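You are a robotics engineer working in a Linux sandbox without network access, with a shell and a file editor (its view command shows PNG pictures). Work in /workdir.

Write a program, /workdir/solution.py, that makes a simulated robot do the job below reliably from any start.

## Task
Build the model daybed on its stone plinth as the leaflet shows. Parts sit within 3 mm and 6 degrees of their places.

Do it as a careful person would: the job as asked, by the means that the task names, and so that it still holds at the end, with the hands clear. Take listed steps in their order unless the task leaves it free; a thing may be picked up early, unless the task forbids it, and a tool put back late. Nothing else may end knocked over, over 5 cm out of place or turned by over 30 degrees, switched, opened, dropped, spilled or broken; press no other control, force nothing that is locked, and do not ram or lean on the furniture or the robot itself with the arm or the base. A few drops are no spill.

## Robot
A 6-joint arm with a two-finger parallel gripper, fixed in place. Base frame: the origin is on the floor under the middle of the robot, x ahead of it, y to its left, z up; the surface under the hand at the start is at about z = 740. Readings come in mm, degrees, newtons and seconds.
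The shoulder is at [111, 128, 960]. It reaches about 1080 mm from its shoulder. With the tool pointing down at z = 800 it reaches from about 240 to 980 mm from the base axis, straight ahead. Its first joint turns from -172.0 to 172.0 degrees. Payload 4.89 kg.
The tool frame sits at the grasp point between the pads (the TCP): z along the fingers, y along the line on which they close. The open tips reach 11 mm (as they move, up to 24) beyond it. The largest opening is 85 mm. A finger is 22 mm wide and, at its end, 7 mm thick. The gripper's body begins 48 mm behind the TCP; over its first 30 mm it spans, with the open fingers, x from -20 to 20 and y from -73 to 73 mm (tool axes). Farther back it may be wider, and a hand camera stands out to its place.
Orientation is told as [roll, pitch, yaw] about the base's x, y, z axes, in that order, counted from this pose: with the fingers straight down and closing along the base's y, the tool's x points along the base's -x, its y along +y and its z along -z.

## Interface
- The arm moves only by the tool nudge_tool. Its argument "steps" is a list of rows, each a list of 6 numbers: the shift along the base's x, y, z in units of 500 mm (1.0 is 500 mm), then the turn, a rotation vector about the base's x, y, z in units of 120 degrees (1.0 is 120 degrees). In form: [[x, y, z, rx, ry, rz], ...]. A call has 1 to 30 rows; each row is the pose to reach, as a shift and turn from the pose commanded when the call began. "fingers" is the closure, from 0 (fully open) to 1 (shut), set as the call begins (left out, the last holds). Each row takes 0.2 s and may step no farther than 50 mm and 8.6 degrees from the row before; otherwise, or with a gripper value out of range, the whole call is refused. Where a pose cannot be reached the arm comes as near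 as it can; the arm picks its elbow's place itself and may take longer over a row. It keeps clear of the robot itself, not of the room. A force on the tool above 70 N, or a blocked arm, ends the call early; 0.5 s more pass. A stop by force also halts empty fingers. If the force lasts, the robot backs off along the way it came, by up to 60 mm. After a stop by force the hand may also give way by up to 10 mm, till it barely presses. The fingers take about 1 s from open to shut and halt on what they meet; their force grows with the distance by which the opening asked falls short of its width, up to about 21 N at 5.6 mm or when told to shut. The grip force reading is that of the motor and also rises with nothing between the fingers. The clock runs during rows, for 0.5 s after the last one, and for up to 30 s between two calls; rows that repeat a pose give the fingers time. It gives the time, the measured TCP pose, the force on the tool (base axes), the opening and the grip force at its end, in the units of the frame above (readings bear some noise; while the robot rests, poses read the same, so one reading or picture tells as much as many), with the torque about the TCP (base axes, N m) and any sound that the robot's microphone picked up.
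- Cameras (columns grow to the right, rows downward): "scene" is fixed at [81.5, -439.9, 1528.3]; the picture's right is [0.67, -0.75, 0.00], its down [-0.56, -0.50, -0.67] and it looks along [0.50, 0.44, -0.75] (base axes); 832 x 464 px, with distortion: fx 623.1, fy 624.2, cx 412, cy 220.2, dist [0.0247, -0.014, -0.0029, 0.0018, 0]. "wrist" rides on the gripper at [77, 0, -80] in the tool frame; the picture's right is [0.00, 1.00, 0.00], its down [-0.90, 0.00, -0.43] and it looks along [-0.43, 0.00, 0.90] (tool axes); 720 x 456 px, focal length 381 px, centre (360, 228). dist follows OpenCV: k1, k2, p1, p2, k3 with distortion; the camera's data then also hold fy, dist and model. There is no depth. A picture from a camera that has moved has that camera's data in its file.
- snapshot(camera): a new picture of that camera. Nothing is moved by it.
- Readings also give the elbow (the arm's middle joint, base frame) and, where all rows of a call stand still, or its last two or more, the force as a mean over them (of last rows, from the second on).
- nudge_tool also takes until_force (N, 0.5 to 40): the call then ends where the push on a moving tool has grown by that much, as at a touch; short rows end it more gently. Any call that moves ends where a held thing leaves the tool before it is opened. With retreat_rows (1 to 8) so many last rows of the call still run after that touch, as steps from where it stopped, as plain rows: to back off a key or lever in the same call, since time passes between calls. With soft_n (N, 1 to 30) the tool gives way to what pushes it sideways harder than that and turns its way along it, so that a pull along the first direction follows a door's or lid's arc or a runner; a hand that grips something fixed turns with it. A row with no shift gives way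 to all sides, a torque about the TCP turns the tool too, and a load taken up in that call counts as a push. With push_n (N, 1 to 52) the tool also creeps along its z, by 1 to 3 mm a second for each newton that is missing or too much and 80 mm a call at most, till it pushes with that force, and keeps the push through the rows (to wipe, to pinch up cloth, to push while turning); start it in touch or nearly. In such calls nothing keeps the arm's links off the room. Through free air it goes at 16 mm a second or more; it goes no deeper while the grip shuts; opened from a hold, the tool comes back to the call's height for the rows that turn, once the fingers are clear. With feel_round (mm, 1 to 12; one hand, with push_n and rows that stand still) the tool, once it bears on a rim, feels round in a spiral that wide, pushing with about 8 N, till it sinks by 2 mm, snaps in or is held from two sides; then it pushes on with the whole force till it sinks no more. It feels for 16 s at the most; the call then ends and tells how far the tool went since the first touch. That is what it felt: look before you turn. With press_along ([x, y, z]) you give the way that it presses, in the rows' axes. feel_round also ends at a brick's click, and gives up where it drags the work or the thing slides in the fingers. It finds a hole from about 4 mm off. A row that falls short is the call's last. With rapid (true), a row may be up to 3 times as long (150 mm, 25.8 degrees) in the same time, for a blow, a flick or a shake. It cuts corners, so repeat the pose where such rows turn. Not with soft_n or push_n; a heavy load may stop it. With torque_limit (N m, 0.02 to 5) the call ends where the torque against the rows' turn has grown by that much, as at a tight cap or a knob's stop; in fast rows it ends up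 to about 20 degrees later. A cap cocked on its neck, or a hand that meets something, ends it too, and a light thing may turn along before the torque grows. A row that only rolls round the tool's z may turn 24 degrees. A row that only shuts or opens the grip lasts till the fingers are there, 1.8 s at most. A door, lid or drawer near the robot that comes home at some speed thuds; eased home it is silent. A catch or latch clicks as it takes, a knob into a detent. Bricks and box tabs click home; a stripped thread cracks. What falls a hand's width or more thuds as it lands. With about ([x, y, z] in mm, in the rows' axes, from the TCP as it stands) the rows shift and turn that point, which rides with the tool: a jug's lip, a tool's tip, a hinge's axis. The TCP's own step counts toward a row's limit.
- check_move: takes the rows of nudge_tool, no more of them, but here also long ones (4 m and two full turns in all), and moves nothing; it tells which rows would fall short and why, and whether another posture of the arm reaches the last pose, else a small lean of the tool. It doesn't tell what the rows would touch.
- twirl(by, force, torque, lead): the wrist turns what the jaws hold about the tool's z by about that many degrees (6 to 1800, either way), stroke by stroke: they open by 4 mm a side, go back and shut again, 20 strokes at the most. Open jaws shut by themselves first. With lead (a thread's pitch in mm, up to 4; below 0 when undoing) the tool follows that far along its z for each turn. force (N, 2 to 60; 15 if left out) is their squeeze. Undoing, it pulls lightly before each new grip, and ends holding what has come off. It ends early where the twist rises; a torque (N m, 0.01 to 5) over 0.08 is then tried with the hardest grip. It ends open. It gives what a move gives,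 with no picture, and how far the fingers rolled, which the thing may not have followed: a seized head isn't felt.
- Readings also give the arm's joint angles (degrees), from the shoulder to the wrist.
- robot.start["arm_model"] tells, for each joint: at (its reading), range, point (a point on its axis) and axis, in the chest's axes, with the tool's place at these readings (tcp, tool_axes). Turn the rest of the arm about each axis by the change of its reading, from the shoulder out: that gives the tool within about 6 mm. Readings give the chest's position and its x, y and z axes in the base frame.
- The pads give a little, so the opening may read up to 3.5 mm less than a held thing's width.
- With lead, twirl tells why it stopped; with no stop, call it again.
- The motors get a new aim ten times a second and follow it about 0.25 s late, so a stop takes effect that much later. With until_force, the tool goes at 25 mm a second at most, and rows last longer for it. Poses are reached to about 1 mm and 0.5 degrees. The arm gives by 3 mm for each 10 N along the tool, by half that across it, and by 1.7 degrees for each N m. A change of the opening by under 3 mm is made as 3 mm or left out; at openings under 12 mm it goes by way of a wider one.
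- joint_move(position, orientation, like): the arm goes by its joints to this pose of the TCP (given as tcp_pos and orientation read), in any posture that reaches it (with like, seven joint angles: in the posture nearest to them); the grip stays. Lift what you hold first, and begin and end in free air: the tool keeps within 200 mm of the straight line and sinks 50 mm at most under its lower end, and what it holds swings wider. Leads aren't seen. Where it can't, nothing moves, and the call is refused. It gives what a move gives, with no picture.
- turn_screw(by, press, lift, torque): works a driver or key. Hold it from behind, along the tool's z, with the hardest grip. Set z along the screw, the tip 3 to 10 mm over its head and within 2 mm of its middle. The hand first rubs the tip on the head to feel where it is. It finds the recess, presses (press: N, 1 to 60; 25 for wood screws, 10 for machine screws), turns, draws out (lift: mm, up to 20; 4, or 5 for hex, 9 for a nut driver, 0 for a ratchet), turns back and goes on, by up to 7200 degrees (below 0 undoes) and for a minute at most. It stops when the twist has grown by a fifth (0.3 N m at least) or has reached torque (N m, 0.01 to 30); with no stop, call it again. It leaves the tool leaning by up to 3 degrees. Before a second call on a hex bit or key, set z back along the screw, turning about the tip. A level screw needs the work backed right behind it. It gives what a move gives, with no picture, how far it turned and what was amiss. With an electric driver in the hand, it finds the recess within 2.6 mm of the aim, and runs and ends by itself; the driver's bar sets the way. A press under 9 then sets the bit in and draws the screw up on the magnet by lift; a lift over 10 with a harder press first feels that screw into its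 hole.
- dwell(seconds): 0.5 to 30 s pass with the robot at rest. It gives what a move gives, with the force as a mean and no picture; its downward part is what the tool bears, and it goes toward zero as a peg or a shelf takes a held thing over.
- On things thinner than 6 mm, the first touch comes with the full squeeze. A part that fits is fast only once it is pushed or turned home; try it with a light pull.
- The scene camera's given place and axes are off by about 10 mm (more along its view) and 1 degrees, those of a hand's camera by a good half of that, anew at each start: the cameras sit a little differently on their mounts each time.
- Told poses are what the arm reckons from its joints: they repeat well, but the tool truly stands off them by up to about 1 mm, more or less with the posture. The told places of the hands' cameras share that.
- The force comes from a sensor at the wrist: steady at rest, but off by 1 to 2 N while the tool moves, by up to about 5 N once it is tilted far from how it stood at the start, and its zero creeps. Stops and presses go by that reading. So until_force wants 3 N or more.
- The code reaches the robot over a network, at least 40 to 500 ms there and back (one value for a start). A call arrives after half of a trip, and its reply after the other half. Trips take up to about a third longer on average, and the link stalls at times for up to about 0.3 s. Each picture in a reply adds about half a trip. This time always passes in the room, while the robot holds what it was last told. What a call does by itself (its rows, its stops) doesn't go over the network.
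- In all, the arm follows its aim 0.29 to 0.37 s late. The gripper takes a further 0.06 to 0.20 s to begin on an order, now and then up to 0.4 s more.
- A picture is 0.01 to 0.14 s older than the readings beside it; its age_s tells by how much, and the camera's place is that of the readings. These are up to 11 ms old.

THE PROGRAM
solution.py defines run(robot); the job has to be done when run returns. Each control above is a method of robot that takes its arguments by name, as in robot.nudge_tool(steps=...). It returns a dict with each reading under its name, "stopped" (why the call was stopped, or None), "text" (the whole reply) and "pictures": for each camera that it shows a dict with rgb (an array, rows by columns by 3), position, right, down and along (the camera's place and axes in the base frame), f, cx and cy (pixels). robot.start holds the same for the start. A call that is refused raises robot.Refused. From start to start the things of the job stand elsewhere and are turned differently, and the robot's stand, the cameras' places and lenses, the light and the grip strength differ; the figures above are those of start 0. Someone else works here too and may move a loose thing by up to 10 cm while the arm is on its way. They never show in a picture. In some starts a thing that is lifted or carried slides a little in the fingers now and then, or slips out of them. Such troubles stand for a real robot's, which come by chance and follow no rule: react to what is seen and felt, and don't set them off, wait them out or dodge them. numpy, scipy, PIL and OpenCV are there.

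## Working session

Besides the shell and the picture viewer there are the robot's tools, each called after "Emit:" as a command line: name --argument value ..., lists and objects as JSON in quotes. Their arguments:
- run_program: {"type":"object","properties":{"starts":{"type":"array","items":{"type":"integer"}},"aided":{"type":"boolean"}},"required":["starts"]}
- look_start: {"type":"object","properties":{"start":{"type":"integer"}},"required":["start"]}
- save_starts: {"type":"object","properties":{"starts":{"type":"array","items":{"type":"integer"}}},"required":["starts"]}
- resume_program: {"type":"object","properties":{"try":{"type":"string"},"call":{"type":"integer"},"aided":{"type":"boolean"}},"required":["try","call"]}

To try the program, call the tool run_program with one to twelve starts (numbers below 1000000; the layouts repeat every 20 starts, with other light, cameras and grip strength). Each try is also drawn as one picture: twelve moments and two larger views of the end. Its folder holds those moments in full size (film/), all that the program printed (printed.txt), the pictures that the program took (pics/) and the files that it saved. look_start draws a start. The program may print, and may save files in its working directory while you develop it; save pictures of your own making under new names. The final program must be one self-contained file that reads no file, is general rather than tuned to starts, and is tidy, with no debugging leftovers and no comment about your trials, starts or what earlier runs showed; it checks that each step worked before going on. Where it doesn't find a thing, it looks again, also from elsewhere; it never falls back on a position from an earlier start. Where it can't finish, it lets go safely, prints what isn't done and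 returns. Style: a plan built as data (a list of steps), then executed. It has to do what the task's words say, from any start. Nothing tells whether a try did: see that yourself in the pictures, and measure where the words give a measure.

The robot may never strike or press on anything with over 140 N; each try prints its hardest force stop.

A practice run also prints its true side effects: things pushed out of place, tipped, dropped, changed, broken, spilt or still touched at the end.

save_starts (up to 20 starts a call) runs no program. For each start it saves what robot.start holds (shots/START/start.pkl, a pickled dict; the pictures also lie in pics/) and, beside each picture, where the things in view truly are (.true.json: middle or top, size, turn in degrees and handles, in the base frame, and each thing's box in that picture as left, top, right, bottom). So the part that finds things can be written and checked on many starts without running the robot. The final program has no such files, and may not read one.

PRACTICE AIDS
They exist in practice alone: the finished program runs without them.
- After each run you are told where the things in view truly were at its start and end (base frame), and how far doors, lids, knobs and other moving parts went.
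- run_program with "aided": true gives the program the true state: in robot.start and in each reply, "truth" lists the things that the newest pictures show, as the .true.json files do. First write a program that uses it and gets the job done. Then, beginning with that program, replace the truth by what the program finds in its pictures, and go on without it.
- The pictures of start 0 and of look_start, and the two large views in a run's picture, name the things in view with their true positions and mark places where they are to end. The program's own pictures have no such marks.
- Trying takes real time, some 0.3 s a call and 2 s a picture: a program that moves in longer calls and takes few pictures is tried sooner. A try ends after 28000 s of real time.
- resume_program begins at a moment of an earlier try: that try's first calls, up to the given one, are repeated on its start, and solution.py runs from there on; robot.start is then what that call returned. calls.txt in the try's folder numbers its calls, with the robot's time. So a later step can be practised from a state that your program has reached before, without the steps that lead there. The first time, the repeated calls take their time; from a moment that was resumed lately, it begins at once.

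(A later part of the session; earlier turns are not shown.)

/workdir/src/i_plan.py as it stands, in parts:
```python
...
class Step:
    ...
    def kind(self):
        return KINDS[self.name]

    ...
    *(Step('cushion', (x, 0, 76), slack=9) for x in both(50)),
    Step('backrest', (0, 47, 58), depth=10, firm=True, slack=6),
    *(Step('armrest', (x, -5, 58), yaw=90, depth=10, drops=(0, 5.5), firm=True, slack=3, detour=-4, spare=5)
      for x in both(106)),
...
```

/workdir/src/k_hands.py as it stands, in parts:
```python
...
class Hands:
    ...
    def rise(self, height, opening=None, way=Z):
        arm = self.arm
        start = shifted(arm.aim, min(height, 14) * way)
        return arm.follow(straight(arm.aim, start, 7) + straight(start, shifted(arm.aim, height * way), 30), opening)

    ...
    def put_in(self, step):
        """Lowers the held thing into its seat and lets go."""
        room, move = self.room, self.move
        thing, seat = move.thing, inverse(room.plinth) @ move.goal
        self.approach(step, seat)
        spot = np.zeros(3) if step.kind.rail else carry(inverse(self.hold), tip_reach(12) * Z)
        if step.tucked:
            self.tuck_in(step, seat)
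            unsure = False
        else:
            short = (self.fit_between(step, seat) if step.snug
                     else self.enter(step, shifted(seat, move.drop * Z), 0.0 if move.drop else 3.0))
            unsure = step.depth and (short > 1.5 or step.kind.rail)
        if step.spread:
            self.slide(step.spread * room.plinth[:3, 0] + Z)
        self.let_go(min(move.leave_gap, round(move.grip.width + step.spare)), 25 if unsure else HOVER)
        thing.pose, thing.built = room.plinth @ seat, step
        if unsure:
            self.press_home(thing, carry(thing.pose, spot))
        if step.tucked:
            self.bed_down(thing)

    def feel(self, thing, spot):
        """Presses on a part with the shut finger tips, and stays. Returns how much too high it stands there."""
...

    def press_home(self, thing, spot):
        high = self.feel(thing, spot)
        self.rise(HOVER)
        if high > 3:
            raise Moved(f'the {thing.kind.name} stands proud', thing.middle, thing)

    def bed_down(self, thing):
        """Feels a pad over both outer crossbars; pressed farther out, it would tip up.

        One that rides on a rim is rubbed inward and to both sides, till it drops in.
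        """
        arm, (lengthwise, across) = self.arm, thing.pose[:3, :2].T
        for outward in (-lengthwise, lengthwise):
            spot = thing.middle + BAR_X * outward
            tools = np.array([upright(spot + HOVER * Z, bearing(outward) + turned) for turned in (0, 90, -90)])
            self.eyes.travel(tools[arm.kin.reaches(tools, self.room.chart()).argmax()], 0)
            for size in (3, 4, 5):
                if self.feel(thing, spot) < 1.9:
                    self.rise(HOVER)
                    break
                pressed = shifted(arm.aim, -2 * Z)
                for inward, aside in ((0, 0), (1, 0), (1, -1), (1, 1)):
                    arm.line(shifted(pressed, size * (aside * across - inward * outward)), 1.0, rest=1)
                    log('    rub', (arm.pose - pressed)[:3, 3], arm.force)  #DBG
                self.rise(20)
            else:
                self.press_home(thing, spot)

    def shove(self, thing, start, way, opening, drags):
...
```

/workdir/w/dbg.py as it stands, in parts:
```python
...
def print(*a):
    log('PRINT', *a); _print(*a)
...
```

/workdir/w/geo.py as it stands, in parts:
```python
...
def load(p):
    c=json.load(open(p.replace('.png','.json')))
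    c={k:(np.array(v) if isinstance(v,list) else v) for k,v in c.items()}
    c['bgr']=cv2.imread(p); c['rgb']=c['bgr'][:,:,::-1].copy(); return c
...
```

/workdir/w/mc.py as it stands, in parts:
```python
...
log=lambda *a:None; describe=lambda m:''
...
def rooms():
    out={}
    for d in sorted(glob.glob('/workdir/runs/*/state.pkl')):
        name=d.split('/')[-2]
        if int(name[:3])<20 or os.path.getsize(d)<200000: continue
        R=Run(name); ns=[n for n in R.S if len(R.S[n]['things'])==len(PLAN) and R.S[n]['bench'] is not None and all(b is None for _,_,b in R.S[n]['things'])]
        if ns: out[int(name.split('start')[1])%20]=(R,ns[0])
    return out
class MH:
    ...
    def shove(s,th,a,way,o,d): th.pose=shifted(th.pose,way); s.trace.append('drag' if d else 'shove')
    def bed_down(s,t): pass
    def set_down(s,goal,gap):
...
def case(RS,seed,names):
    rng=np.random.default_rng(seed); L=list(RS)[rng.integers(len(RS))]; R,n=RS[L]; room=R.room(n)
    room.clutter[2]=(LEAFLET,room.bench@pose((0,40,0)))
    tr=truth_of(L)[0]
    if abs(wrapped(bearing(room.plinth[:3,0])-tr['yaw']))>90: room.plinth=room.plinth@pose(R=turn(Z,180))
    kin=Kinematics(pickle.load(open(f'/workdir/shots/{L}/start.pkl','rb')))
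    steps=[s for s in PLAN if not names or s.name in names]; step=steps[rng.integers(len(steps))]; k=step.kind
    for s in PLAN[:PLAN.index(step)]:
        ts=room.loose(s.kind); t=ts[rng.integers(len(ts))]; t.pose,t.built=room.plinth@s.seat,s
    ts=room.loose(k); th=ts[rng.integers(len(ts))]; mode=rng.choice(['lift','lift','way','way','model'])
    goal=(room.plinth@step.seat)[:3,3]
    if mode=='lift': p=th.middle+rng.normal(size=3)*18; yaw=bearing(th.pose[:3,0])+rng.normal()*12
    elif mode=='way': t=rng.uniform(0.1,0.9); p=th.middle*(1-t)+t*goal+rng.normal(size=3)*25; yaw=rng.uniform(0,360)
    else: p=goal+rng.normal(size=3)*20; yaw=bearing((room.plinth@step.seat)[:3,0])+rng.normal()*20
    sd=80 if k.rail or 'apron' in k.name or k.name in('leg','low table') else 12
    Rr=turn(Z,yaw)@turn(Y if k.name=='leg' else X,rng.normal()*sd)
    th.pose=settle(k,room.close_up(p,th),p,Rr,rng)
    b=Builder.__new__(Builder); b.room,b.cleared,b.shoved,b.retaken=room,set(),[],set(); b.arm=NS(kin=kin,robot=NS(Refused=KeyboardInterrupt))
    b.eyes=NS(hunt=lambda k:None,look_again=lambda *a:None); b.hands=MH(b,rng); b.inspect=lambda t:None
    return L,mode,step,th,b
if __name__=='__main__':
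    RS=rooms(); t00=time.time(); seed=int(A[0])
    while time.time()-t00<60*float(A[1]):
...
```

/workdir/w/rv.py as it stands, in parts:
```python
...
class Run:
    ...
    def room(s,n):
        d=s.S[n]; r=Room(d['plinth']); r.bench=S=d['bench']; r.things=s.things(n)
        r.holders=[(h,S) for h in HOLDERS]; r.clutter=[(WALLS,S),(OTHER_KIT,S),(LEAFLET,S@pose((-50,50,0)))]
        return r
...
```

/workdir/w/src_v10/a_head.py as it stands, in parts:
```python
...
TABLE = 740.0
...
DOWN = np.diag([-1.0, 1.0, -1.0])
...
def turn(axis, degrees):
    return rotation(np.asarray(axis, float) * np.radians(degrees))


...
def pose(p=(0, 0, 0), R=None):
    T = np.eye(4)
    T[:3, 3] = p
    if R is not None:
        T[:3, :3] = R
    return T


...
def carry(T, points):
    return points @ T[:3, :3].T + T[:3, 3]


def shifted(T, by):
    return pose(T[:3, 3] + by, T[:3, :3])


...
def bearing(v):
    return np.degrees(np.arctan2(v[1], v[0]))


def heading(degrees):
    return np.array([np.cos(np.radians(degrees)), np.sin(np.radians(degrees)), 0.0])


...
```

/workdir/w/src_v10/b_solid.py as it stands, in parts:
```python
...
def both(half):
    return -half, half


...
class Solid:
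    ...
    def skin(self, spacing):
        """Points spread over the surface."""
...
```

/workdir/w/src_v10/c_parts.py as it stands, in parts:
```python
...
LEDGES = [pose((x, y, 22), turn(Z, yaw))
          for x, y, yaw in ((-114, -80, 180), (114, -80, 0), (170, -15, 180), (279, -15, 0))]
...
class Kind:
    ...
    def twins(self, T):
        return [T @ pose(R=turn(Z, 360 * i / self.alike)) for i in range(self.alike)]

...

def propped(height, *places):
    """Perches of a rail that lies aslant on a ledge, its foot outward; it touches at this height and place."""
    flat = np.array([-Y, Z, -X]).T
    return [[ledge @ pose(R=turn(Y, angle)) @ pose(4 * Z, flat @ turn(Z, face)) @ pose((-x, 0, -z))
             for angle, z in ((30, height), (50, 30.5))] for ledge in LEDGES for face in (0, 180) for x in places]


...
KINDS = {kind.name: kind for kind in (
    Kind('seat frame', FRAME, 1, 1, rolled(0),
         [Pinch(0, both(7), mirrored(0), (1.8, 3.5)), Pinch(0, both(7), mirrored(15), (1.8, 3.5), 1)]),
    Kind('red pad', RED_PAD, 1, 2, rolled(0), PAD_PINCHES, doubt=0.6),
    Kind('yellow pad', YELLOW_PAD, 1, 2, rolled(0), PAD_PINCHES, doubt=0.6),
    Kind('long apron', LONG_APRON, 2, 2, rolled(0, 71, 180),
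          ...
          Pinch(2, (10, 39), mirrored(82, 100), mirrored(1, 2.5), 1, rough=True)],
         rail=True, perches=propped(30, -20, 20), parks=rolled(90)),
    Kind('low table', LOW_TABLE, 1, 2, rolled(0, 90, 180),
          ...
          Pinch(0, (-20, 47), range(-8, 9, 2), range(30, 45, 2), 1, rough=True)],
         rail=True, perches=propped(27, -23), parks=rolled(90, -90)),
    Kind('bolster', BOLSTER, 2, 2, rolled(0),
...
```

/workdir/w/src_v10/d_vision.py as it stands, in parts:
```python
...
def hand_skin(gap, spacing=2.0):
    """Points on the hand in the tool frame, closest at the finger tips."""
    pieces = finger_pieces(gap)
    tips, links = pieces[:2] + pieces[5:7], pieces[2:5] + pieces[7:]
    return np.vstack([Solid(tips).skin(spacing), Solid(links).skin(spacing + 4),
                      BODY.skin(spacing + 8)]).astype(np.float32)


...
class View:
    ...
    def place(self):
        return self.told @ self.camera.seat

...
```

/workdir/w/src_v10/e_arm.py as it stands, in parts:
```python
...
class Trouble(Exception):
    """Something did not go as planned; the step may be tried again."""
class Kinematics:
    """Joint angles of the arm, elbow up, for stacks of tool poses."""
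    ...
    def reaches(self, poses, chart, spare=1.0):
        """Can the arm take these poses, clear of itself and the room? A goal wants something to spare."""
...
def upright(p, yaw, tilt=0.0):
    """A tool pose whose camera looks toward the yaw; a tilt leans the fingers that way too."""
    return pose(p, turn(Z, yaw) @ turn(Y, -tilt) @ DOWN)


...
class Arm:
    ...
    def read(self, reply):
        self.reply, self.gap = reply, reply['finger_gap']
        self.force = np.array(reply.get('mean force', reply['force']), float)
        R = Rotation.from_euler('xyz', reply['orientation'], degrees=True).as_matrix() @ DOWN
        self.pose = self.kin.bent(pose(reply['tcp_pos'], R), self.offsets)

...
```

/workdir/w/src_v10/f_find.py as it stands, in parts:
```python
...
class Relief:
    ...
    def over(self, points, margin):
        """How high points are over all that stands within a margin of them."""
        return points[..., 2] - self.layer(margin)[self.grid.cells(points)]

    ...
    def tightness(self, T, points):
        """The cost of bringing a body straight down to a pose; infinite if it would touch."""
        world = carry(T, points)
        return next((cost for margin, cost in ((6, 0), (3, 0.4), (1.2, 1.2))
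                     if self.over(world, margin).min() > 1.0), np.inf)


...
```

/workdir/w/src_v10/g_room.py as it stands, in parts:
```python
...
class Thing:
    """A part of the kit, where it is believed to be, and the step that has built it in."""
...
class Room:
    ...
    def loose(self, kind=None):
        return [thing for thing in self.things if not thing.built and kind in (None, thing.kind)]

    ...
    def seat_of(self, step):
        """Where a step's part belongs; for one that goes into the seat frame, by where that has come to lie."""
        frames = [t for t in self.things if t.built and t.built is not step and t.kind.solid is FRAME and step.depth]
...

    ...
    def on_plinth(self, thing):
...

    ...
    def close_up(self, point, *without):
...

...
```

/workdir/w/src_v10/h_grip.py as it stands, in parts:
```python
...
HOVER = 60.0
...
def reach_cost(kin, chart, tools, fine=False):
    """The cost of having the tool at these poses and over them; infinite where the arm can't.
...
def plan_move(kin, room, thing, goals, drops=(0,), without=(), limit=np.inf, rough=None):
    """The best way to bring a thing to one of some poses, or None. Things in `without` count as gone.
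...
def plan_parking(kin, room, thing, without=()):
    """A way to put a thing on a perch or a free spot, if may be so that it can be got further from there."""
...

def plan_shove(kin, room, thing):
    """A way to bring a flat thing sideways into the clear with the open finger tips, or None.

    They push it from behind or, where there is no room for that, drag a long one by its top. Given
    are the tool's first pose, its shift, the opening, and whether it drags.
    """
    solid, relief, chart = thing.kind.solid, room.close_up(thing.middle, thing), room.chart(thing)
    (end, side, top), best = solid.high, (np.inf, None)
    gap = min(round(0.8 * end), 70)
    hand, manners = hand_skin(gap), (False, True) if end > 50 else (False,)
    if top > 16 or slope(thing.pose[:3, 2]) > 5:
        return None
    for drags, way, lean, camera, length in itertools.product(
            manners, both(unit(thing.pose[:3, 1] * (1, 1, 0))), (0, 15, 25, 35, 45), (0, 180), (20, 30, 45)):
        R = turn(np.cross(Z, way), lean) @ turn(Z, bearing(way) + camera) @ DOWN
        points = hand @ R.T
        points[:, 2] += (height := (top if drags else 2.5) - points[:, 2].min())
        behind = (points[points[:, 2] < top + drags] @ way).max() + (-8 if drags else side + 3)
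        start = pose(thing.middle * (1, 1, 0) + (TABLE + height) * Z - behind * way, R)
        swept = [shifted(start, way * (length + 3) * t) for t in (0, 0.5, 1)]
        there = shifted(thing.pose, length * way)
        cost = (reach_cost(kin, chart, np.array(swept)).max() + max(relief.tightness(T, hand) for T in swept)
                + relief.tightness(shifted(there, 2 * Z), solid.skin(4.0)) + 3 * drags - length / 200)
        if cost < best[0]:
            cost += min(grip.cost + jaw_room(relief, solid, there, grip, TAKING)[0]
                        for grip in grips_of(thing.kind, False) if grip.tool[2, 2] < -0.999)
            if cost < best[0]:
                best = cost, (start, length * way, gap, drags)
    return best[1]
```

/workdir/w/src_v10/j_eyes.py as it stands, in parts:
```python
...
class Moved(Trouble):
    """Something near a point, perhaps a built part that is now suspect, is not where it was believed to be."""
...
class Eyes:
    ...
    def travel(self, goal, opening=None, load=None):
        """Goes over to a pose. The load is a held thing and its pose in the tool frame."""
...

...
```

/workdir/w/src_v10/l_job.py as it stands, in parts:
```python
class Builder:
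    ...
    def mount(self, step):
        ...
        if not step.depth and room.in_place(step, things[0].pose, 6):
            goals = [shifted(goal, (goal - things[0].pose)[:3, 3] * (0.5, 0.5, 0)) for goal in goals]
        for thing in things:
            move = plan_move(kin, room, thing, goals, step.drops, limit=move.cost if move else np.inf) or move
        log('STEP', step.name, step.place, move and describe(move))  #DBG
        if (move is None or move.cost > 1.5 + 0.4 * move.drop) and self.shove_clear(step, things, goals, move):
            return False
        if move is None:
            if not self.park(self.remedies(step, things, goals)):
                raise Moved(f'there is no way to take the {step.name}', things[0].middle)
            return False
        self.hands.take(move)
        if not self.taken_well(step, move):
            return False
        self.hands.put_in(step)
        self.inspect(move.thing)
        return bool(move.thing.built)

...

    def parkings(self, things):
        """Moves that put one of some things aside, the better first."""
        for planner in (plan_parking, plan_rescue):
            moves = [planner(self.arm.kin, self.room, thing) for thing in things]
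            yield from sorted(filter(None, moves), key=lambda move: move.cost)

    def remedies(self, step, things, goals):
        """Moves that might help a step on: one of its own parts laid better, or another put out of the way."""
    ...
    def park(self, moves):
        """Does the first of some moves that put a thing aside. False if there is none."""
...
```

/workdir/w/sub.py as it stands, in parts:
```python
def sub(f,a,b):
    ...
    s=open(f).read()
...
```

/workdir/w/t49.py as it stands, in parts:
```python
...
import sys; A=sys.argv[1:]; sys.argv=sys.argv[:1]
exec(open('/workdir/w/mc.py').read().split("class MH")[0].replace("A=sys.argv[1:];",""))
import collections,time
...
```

```bash
cd /workdir && cat > w/t80.py <<'EOF'
import sys; sys.argv=sys.argv[:1]
exec(open('/workdir/w/mc.py').read().split("if __name__=='__main__':\n    RS")[0])
RS=rooms(); k=KINDS['backrest']; step=[s for s in PLAN if s.kind is k][0]
flat=np.array([-Y,Z,-X]).T
for L in sorted(RS):
    R,n=RS[L]; room=R.room(n); kin=Kinematics(pickle.load(open(f'/workdir/shots/{L}/start.pkl','rb')))
    for s in PLAN[:PLAN.index(step)]:
        t=room.loose(s.kind)[0]; t.pose,t.built=room.plinth@s.seat,s
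    th=room.loose(k)[0]; seats=k.twins(room.seat_of(step)); out=[]
    for li,ledge in enumerate(LEDGES):
        for x in (-20,20):
            row=''
            for a in (35,38,42,50):
                z=(22+2.5*np.cos(np.radians(a)))/np.sin(np.radians(a))
                T=room.bench@ledge@pose(R=turn(Y,a))@pose(4*Z,flat)@pose((-x,0,-z))
                m=plan_move(kin,room,Thing(k,T),seats,(0,),[th]); row+='%d'%min(m.cost,9) if m else '.'
            out.append(row)
    print(L,*out,flush=True)
EOF
python3 w/t80.py
```

```text
0 .443 7664 .645 ..43 ...7 6433 ..43 ..43
1 5443 4433 7443 ..43 .... 7643 ..33 .754
2 .443 7555 .... .543 .... 6533 ..33 ..43
3 .443 .... 7553 .543 .... 6533 ..33 ..43
4 .443 8776 .653 ..43 ...7 6433 ..43 ..43
5 5443 ...8 ...8 ..43 ...7 .543 ..43 .543
6 .443 8665 7543 ..43 .... 6533 ..33 .743
7 5443 .... .... ..43 ...7 8543 ..43 .543
8 5443 4433 7433 ..43 .... 6533 ..33 .743
9 .443 .... .... ..43 .... 8433 ..43 .543
10 5443 .... .633 ..43 .... 6433 ..43 ..43
11 5443 7544 .643 ..43 .... .653 ..33 .654
12 .443 .... .... .543 .... 6533 ..33 ..43
13 5443 5443 .833 ..43 ...7 8543 ..33 .543
14 5443 .... .... ..43 ...7 6433 ..33 .543
15 .443 7544 7543 ..43 .... 6533 ..33 .743
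16 .443 8664 7544 .543 .... 6533 ..33 ..43
17 .443 .... .... ..43 .... .643 ..43 .654
18 5443 6543 .843 ..43 ...7 8543 ..33 .543
19 .443 8775 ...7 ..43 ...7 6433 ..43 .543
```

```bash
cd /workdir && sed -n 1,84p src/f_find.py; sed -n 70,135p src/g_room.py; grep -n "lengthwise" src/b_solid.py
```

```text
# ---------------------------------------------------------------- finding things

# Grades of a pose's likeness, and of what edges alone tell of a part on the model.
SURE, LIKELY, FAINT = 0.7, 0.45, 0.25
TRACED, HINTED = 0.48, 0.32
rating = operator.itemgetter(1)


class Grid:
    """Square cells over a patch of the table."""

    def __init__(self, low, high, cell):
        self.low, self.cell = np.array(low[:2], float), cell
        self.shape = tuple(np.ceil((np.array(high[:2]) - self.low) / cell).astype(int)[::-1] + 1)

    def cells(self, points):
        """Rows and columns of points; those outside go to the border."""
        return tuple(np.clip((points[..., i] - self.low[i]) / self.cell + 0.5, 0, self.shape[1 - i] - 1)
                     .astype(np.intp) for i in (1, 0))

    def points(self, rows, columns, z=TABLE):
        return np.stack(np.broadcast_arrays(self.low[0] + columns * self.cell,
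                                            self.low[1] + rows * self.cell, z), axis=-1)

    def warp(self, view, image, z):
        """What a view shows at each cell, were it at this height."""
        T = inverse(view.place)
        K = np.array([[view.f, 0, view.centre[0]], [0, view.f, view.centre[1]], [0, 0, 1]])
        H = K @ np.c_[T[:3, :2] * self.cell, carry(T, np.r_[self.low, z])]
        return unpacked(cv2.warpPerspective(image, H, self.shape[::-1], flags=cv2.INTER_LINEAR | cv2.WARP_INVERSE_MAP))

    def relief(self, solids):
        """The height of the solids' tops in each cell."""
        heights = np.full(self.shape, TABLE, np.float32)
        for solid, T in solids:
            for piece in solid.pieces:
                corners = carry(T, piece.corners)
                (r0, r1), (c0, c1) = self.cells(np.array([corners.min(0), corners.max(0)]))
                normals = piece.normals @ T[:3, :3].T
                offsets = piece.offsets + normals @ T[:3, 3] + 0.4 * self.cell * np.hypot(*normals[:, :2].T)
                up = np.where(np.abs(normals[:, 2]) < 1e-4, 1e-4, normals[:, 2])
                z = (offsets - self.points(*np.mgrid[r0:r1 + 1, c0:c1 + 1], 0) @ normals.T) / up
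                top = np.minimum(z[..., up > 0].min(-1), corners[:, 2].max())
                patch = heights[r0:r1 + 1, c0:c1 + 1]
                np.maximum(patch, np.where(top >= z[..., up < 0].max(-1), top, TABLE), out=patch)
        return heights


def around(centre, radius, cell):
    return Grid(centre[:2] - radius, centre[:2] + radius, cell)


def disc(radius):
    """A round kernel; the radius is in cells."""
    n = int(radius)
    return (np.hypot(*np.mgrid[-n:n + 1, -n:n + 1]) <= radius + 0.3).astype(np.uint8)


class Relief:
    """The heights of what stands on a patch of the table."""

    def __init__(self, grid, solids):
        self.grid, self.layers = grid, {0: grid.relief(solids)}

    def layer(self, margin):
        if margin not in self.layers:
            self.layers[margin] = cv2.dilate(self.layers[0], disc(margin / self.grid.cell))
        return self.layers[margin]

    def over(self, points, margin):
        """How high points are over all that stands within a margin of them."""
        return points[..., 2] - self.layer(margin)[self.grid.cells(points)]

    def headroom(self, poses, points, margin):
        """The least such height, for a body of points at each of some poses."""
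        poses = np.asarray(poses, np.float32)
        return self.over(points @ poses[:, :3, :3].transpose(0, 2, 1) + poses[:, None, :3, 3], margin).min(1)

    def tightness(self, T, points):
        """The cost of bringing a body straight down to a pose; infinite if it would touch."""
        world = carry(T, points)
        return next((cost for margin, cost in ((6, 0), (3, 0.4), (1.2, 1.2))
                     if self.over(world, margin).min() > 1.0), np.inf)

    def least_likeness(self, thing):
        """Less will do for a soft part, and on the model, where a part is seen against its own colour."""
        return FAINT if thing.kind.soft or self.on_plinth(thing) else LIKELY

    def move_model(self, plinth):
        for thing in self.things:
            if thing.built:
                thing.pose = plinth @ inverse(self.plinth) @ thing.pose
        self.plinth = plinth

    def chart(self, *without):
        return Relief(Grid((-300, -1200), (1300, 900), 4.0), self.solids(*without))

    def close_up(self, point, *without):
        return Relief(around(point, 270, 1.0), self.solids(*without))

    def on_bench(self, points):
        local = carry(inverse(self.bench), points)
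        return ((local >= BENCH.min(0)) & (local <= BENCH.max(0)))[..., :2].all(-1)

    def free_places(self, thing, R, count=4):
        """Poses of a thing so turned, in each heading that fits, on a few roomy spots of the table within reach."""
        solid, chart = thing.kind.solid, self.chart(thing)
        points = chart.grid.points(*np.indices(chart.grid.shape))
        clearance = ndimage.distance_transform_edt((chart.layer(0) < TABLE + 1) & self.on_bench(points))
        spots = points[::3, ::3][clearance[::3, ::3] > 5]
        reach = np.hypot(spots[:, 0], spots[:, 1])
        poses = [resting(solid, turn(Z, yaw) @ R, (0, 0)) for yaw in range(0, 360, 30)]
        room = np.array([clearance[chart.grid.cells(spots[:, None] + carry(T, solid.skin(20.0)))].min(1)
                         for T in poses]) * chart.grid.cell
        merit = room.clip(0, 70).mean(0) - np.abs(reach - 620) / 12 - np.linalg.norm(spots - thing.middle, axis=1) / 60
        merit[(reach < 380) | (reach > 880) | (np.abs(bearing(spots.T)) > 76) | (room.max(0) < 20)] = -np.inf
        places = []
        for _ in range(count):
            if np.isfinite(merit).any():
                best = merit.argmax()
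                places += [shifted(T, spots[best] * (1, 1, 0)) for T, gap in zip(poses, room[:, best]) if gap > 12]
                merit[np.linalg.norm(spots - spots[best], axis=1) < 70] = -np.inf
        return places


def route(arm, chart, goal, body, hub, anyhow):
    """Poses that take a body up, across and down to a goal that is known to be free, as clear of all as may be.

    Where it is tight, the way bends toward the hub. If it must be gone `anyhow`, the least faulty one will do.
    """
    start, best = arm.aim, (np.inf, None)

    def raised(T, height, inward):
        return shifted(T, max(height - T[2, 3], 0) * Z + inward * unit((hub - T)[:3, 3] * (1, 1, 0)))

    def rise(T, via):
        """Straight up for the first bit, so that the hand is free before it moves aside."""
        return [T, shifted(T, min(via[2, 3] - T[2, 3], 30) * Z), via]

    low = min(start[2, 3], goal[2, 3])
    options = itertools.product(low + np.array([0, 40, 80, 130, 190, 260, 340]), *[(0, 70, 160)] * 2)
    for height, out, back in sorted(options, key=lambda o: o[0] + o[1] + o[2]):
        cost = (height - low + out + back) / 100
        if cost >= best[0]:
            break
        up, down = rise(start, raised(start, height, out)), rise(goal, raised(goal, height, back))[::-1]
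        if not (anyhow or arm.kin.reaches(np.array(up[1:] + down), chart, 0).all()):
            continue
        up, down = ([T for a, b in zip(leg, leg[1:]) if apart(a, b)[0] > 1 for T in straight(a, b)]
                    for leg in (up, down))
74:        self.lengthwise = np.eye(3)[np.argmax(self.high - self.low)]
```

```bash
cd /workdir && python3 - <<'EOF'
exec(open('w/sub.py').read())
sub('c_parts.py','''def propped(height, *places):
    """Perches of a rail that lies aslant on a ledge, its foot outward; it touches at this height and place."""
    flat = np.array([-Y, Z, -X]).T
    return [[ledge @ pose(R=turn(Y, angle)) @ pose(4 * Z, flat @ turn(Z, face)) @ pose((-x, 0, -z))
             for angle, z in ((30, height), (50, 30.5))] for ledge in LEDGES for face in (0, 180) for x in places]
''','''def propped(first, last, *places):
    """Perches of a rail that lies aslant on a ledge, its foot outward.

    Given are its slope and the height at which it touches the ledge, when let go and when it has slid to rest.
    """
    flat = np.array([-Y, Z, -X]).T
    return [[ledge @ pose(R=turn(Y, angle)) @ pose(4 * Z, flat @ turn(Z, face)) @ pose((-x, 0, -z))
             for angle, z in (first, last)] for ledge in LEDGES for face in (0, 180) for x in places]
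''')
sub('c_parts.py','perches=propped(30, -20, 20)','perches=propped((30, 30), (37, 40), -20, 20)')
sub('c_parts.py','perches=propped(27, -23)','perches=propped((30, 27), (50, 30.5), -23)')
sub('i_plan.py','firm=True, slack=3, detour=-4','firm=True, slack=2, detour=-4')
sub('h_grip.py','''def plan_shove(kin, room, thing):''','''def stance(hand, way, lean, camera, low, high):
    """A pose for a push: the hand reaches down to `low` over the table, and under `high` its front is at the origin."""
    R = turn(np.cross(Z, way), lean) @ turn(Z, bearing(way) + camera) @ DOWN
    points = hand @ R.T
    height = low - points[:, 2].min()
    return pose((TABLE + height) * Z - (points[points[:, 2] + height < high] @ way).max() * way, R)


def sweep_cost(kin, chart, relief, hand, start, shift):
    swept = np.array([shifted(start, t * shift) for t in np.linspace(0, 1, 3 + int(np.linalg.norm(shift) / 50) * 4)])
    return reach_cost(kin, chart, swept).max() + max(relief.tightness(T, hand) for T in swept)


def plan_shove(kin, room, thing):''')
sub('h_grip.py','''        R = turn(np.cross(Z, way), lean) @ turn(Z, bearing(way) + camera) @ DOWN
        points = hand @ R.T
        points[:, 2] += (height := (top if drags else 2.5) - points[:, 2].min())
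        behind = (points[points[:, 2] < top + drags] @ way).max() + (-8 if drags else side + 3)
        start = pose(thing.middle * (1, 1, 0) + (TABLE + height) * Z - behind * way, R)
        swept = [shifted(start, way * (length + 3) * t) for t in (0, 0.5, 1)]
        there = shifted(thing.pose, length * way)
        cost = (reach_cost(kin, chart, np.array(swept)).max() + max(relief.tightness(T, hand) for T in swept)
''','''        start = shifted(stance(hand, way, lean, camera, top if drags else 2.5, top + drags),
                        thing.middle * (1, 1, 0) + (8 if drags else -side - 3) * way)
        there = shifted(thing.pose, length * way)
        cost = (sweep_cost(kin, chart, relief, hand, start, (length + 3) * way)
''')
sub('h_grip.py','''                best = cost, (start, length * way, gap, drags)
    return best[1]
''','''                best = cost, (start, length * way, gap, drags)
    return best[1]


def plan_push(kin, room, thing):
    """A shove lengthwise that brings a thing out of a gutter to where it can be taken, or None."""
    solid, relief, chart = thing.kind.solid, room.close_up(thing.middle, thing), room.chart(thing)
    hand, body = hand_skin(10), carry(thing.pose, solid.skin(2.0))
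    low, high = body[:, 2].min() - TABLE, body[:, 2].max() - TABLE
    if room.on_plinth(thing) or plan_parking(kin, room, thing):
        return None
    for length, way in itertools.product((30, 60, 90), both(heading(bearing(thing.pose[:3, :3] @ solid.lengthwise)))):
        rear, front = (body[body @ end > (body @ end).max() - 3] for end in (-way, way))
        starts = [shifted(stance(hand, way, lean, camera, low + 2.5, high), rear.mean(0) * (1, 1, 0) - 4 * way)
                  for lean in mirrored(0, 20, 40) for camera in (0, 180)]
        costs = [sweep_cost(kin, chart, relief, hand, start, (length + 3) * way) for start in starts]
        free = relief.over(front + np.arange(3, length + 6, 3)[:, None, None] * way, 0).min() > -1
        there = Thing(thing.kind, shifted(thing.pose, length * way))
        if free and np.isfinite(min(costs)) and plan_parking(kin, room, there, [thing]):
            return starts[np.argmin(costs)], length * way, 10, False
    return None
''')
sub('l_job.py','''                if step.tucked:
                    self.hands.bed_down(thing)
                return True
''','''                self.hands.make_sure(thing)
                return True
''')
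sub('l_job.py','''            if not self.park(self.remedies(step, things, goals)):
''','''            if not self.park(self.remedies(step, things, goals)) and not self.push_out(things):
''')
sub('l_job.py','''    def parkings(self, things):''','''    def push_out(self, things):
        """Pushes one of some things that can't be taken at all to where it can. False if there is no way."""
        for thing in things:
            if push := plan_push(self.arm.kin, self.room, thing):
                log('  push', push[1])  #DBG
                self.hands.shove(thing, *push)
                return True
        return False

    def parkings(self, things):''')
sub('k_hands.py','''    def press_home(self, thing, spot):
        high = self.feel(thing, spot)
        self.rise(HOVER)
        if high > 3:
            raise Moved(f'the {thing.kind.name} stands proud', thing.middle, thing)
''','''    def press_home(self, thing, spot):
        """Presses a part in. One that stays too high is looked at; a rail, which shows it poorly, is taken anew."""
        high, complaint = self.feel(thing, spot), f'the {thing.kind.name} stands proud'
        self.rise(HOVER)
        if high > 3 and thing.kind.rail:
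            thing.pose, thing.built = shifted(thing.pose, max(high, 5.5) * Z), None
            raise Trouble(complaint)
        if high > 3:
            raise Moved(complaint, thing.middle, thing)

    def reach_over(self, spot, way):
        """Brings the shut fingers over a spot, lined up with a direction or across it."""
        tools = np.array([upright(spot + HOVER * Z, bearing(way) + turned) for turned in (0, 90, -90)])
        self.eyes.travel(tools[self.arm.kin.reaches(tools, self.room.chart()).argmax()], 0)

    def make_sure(self, thing):
        """Checks by touch a part that seems to have come into its seat by itself."""
        if thing.built.tucked:
            self.bed_down(thing)
        elif thing.kind.rail:
            self.reach_over(thing.middle, thing.pose[:3, 0])
            self.press_home(thing, thing.middle)
''')
sub('k_hands.py','''            tools = np.array([upright(spot + HOVER * Z, bearing(outward) + turned) for turned in (0, 90, -90)])
            self.eyes.travel(tools[arm.kin.reaches(tools, self.room.chart()).argmax()], 0)
''','''            self.reach_over(spot, outward)
''')
EOF
./final.sh && python3 w/lint.py; awk 'length>120' solution.py; grep -n "^def heading" -A4 src/a_head.py;  grep -n "^def both" -A3 src/*.py; sed -i 's/    def bed_down(s,t): pass/    def make_sure(s,t): pass/; s/b.cleared,b.shoved,b.retaken=room,set(),\[\],set()/b.cleared,b.shoved,b.retaken=room,set(),[],Counter()/; s/b.inspect=lambda t:None/b.inspect=lambda t:None; b.taken_well=lambda *a:True/' w/mc.py; head -12 w/rv.py; nproc
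cat > w/t81.py <<'EOF'
import sys; sys.argv=sys.argv[:1]
exec(open('/workdir/w/mc.py').read().split("if __name__=='__main__':\n    RS")[0])
R=Run('071_start238'); room=R.room(198); kin=Kinematics(pickle.load(open('/workdir/shots/18/start.pkl','rb')))
th=room.loose(KINDS['backrest'])[0]; t=time.time(); p=plan_push(kin,room,th); print(th.middle,p,time.time()-t)
EOF
python3 w/t81.py
```

```text
84:def heading(degrees):
85-    return np.array([np.cos(np.radians(degrees)), np.sin(np.radians(degrees)), 0.0])
86-
87-
88-def levelled(T):
src/b_solid.py:30:def both(half):
src/b_solid.py-31-    return -half, half
src/b_solid.py-32-
src/b_solid.py-33-
exec(open('/workdir/w/dev.py').read())
class Run:
    def __init__(s,name):
        s.dir='/workdir/runs/'+name; s.S={}
        f=open(s.dir+'/state.pkl','rb')
        while True:
            try: d=pickle.load(f); s.S[d['n']]=d
            except Exception: break
        s.pics=sorted(glob.glob(s.dir+'/pics/*_wrist.png'),key=lambda p:int(os.path.basename(p).split('_')[0]))
        s.cam=Camera(s.S[1]['tint']); s.cam.seat=s.S[max(s.S)]['seat']
    def view(s,n):
        d=s.S[n]; off=len(s.pics)-len(s.S)
2
[ 486.17 -644.14  744.  ] None 16.87874436378479
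```

```bash
cd /workdir && wc -l src/*.py && cat w/t81.py && cat src/i_plan.py
```

```text
   100 src/a_head.py
   139 src/b_solid.py
   210 src/c_parts.py
   333 src/d_vision.py
   171 src/e_arm.py
   419 src/f_find.py
   148 src/g_room.py
   271 src/h_grip.py
    62 src/i_plan.py
   261 src/j_eyes.py
   370 src/k_hands.py
   201 src/l_job.py
  2685 total
import sys; sys.argv=sys.argv[:1]
exec(open('/workdir/w/mc.py').read().split("if __name__=='__main__':\n    RS")[0])
R=Run('071_start238'); room=R.room(198); kin=Kinematics(pickle.load(open('/workdir/shots/18/start.pkl','rb')))
th=room.loose(KINDS['backrest'])[0]; t=time.time(); p=plan_push(kin,room,th); print(th.middle,p,time.time()-t)
# ---------------------------------------------------------------- the plan

@dataclass(eq=False)
class Step:
    """One part to put in. Its place is in the plinth's frame, with y toward the daybed's back.

    It slides in over its last `depth` mm. Where the fingers can't follow it all the way, it is let
    go from one of the heights in `drops` and then pressed home. A `firm` part has no play. It counts
    as in if it comes to bear less than `slack` above its place. To pass a tall neighbour, it comes
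    down by a `detour` along y. A pad is `tucked` in end first, and may then be slid `aside` along y
    till it meets the frame. A part is `spread` along x once it is in, to make room for a `snug` one,
    which just fits between two such. To let go, the fingers open by no more than `spare`.
    """
    name: str
    place: tuple
    yaw: float = 0.0
    depth: float = 0.0
    drops: tuple = (0.0,)
    firm: bool = False
    slack: float = 4.5
    detour: float = 0.0
    tucked: bool = False
    aside: float = 0.0
    spread: float = 0.0
    snug: bool = False
    spare: float = 12.0

    @property
    def kind(self):
        return KINDS[self.name]

    @property
    def seat(self):
        return pose(self.place, turn(Z, self.yaw))


# The aprons are set outward on their pins, so that they clear one another's shoulders.
PLAN = [
    *(Step('leg', (x, y, 6), depth=10, firm=True) for x, y in PINS),
    *(Step('short apron', (s * (PIN_X + 0.4), 0, 34), yaw=90, depth=21, firm=True, spread=2.2 * s) for s in (-1, 1)),
    *(Step('long apron', (0, y, 34), depth=17, firm=True, slack=2.5, snug=True) for y in both(PIN_Y + 0.6)),
    Step('seat frame', (0, 0, 56), depth=11, firm=True, slack=2.5),
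    Step('yellow pad', (0, -19.3, 64), depth=4, slack=1.5, tucked=True, aside=-2.0),
    Step('red pad', (0, 18.6, 64), depth=12, drops=(5.8,), slack=1.5, tucked=True),
    *(Step('bolster', (x, 0, 76), yaw=90, slack=9) for x in both(86)),
    Step('low table', (0, 0, 76), yaw=90, slack=9),
    *(Step('cushion', (x, 0, 76), slack=9) for x in both(50)),
    Step('backrest', (0, 47, 58), depth=10, firm=True, slack=6),
    *(Step('armrest', (x, -5, 58), yaw=90, depth=10, drops=(0, 5.5), firm=True, slack=2, detour=-4, spare=5)
      for x in both(106)),
]

# Looks at the plinth that calibrate the camera: turn from its bearing, elevation, distance.
CALIBRATION = [(-100, 65, 270), (-60, 85, 250), (0, 50, 290), (20, 88, 240), (90, 60, 270), (120, 85, 250)]
# Sets of close looks at a point, used in turn: turn from its bearing, elevation.
CLOSE_LOOKS = [((-70, 76), (0, 86), (70, 76), (0, 58)), ((-100, 70), (-35, 60), (35, 86), (95, 66)),
               ((-60, 62), (-20, 86), (40, 60), (110, 76))]
# Places on the bench to look at in a survey, with the elevation to look from.
SURVEY = ([(x, -370, 85) for x in range(-330, 331, 165)] + [(x, -220, 85) for x in range(330, -331, -165)]
          + [(-330, 60, 75)] + [(x, -70, 85) for x in range(-330, 331, 165)] + [(330, 60, 75)])
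```

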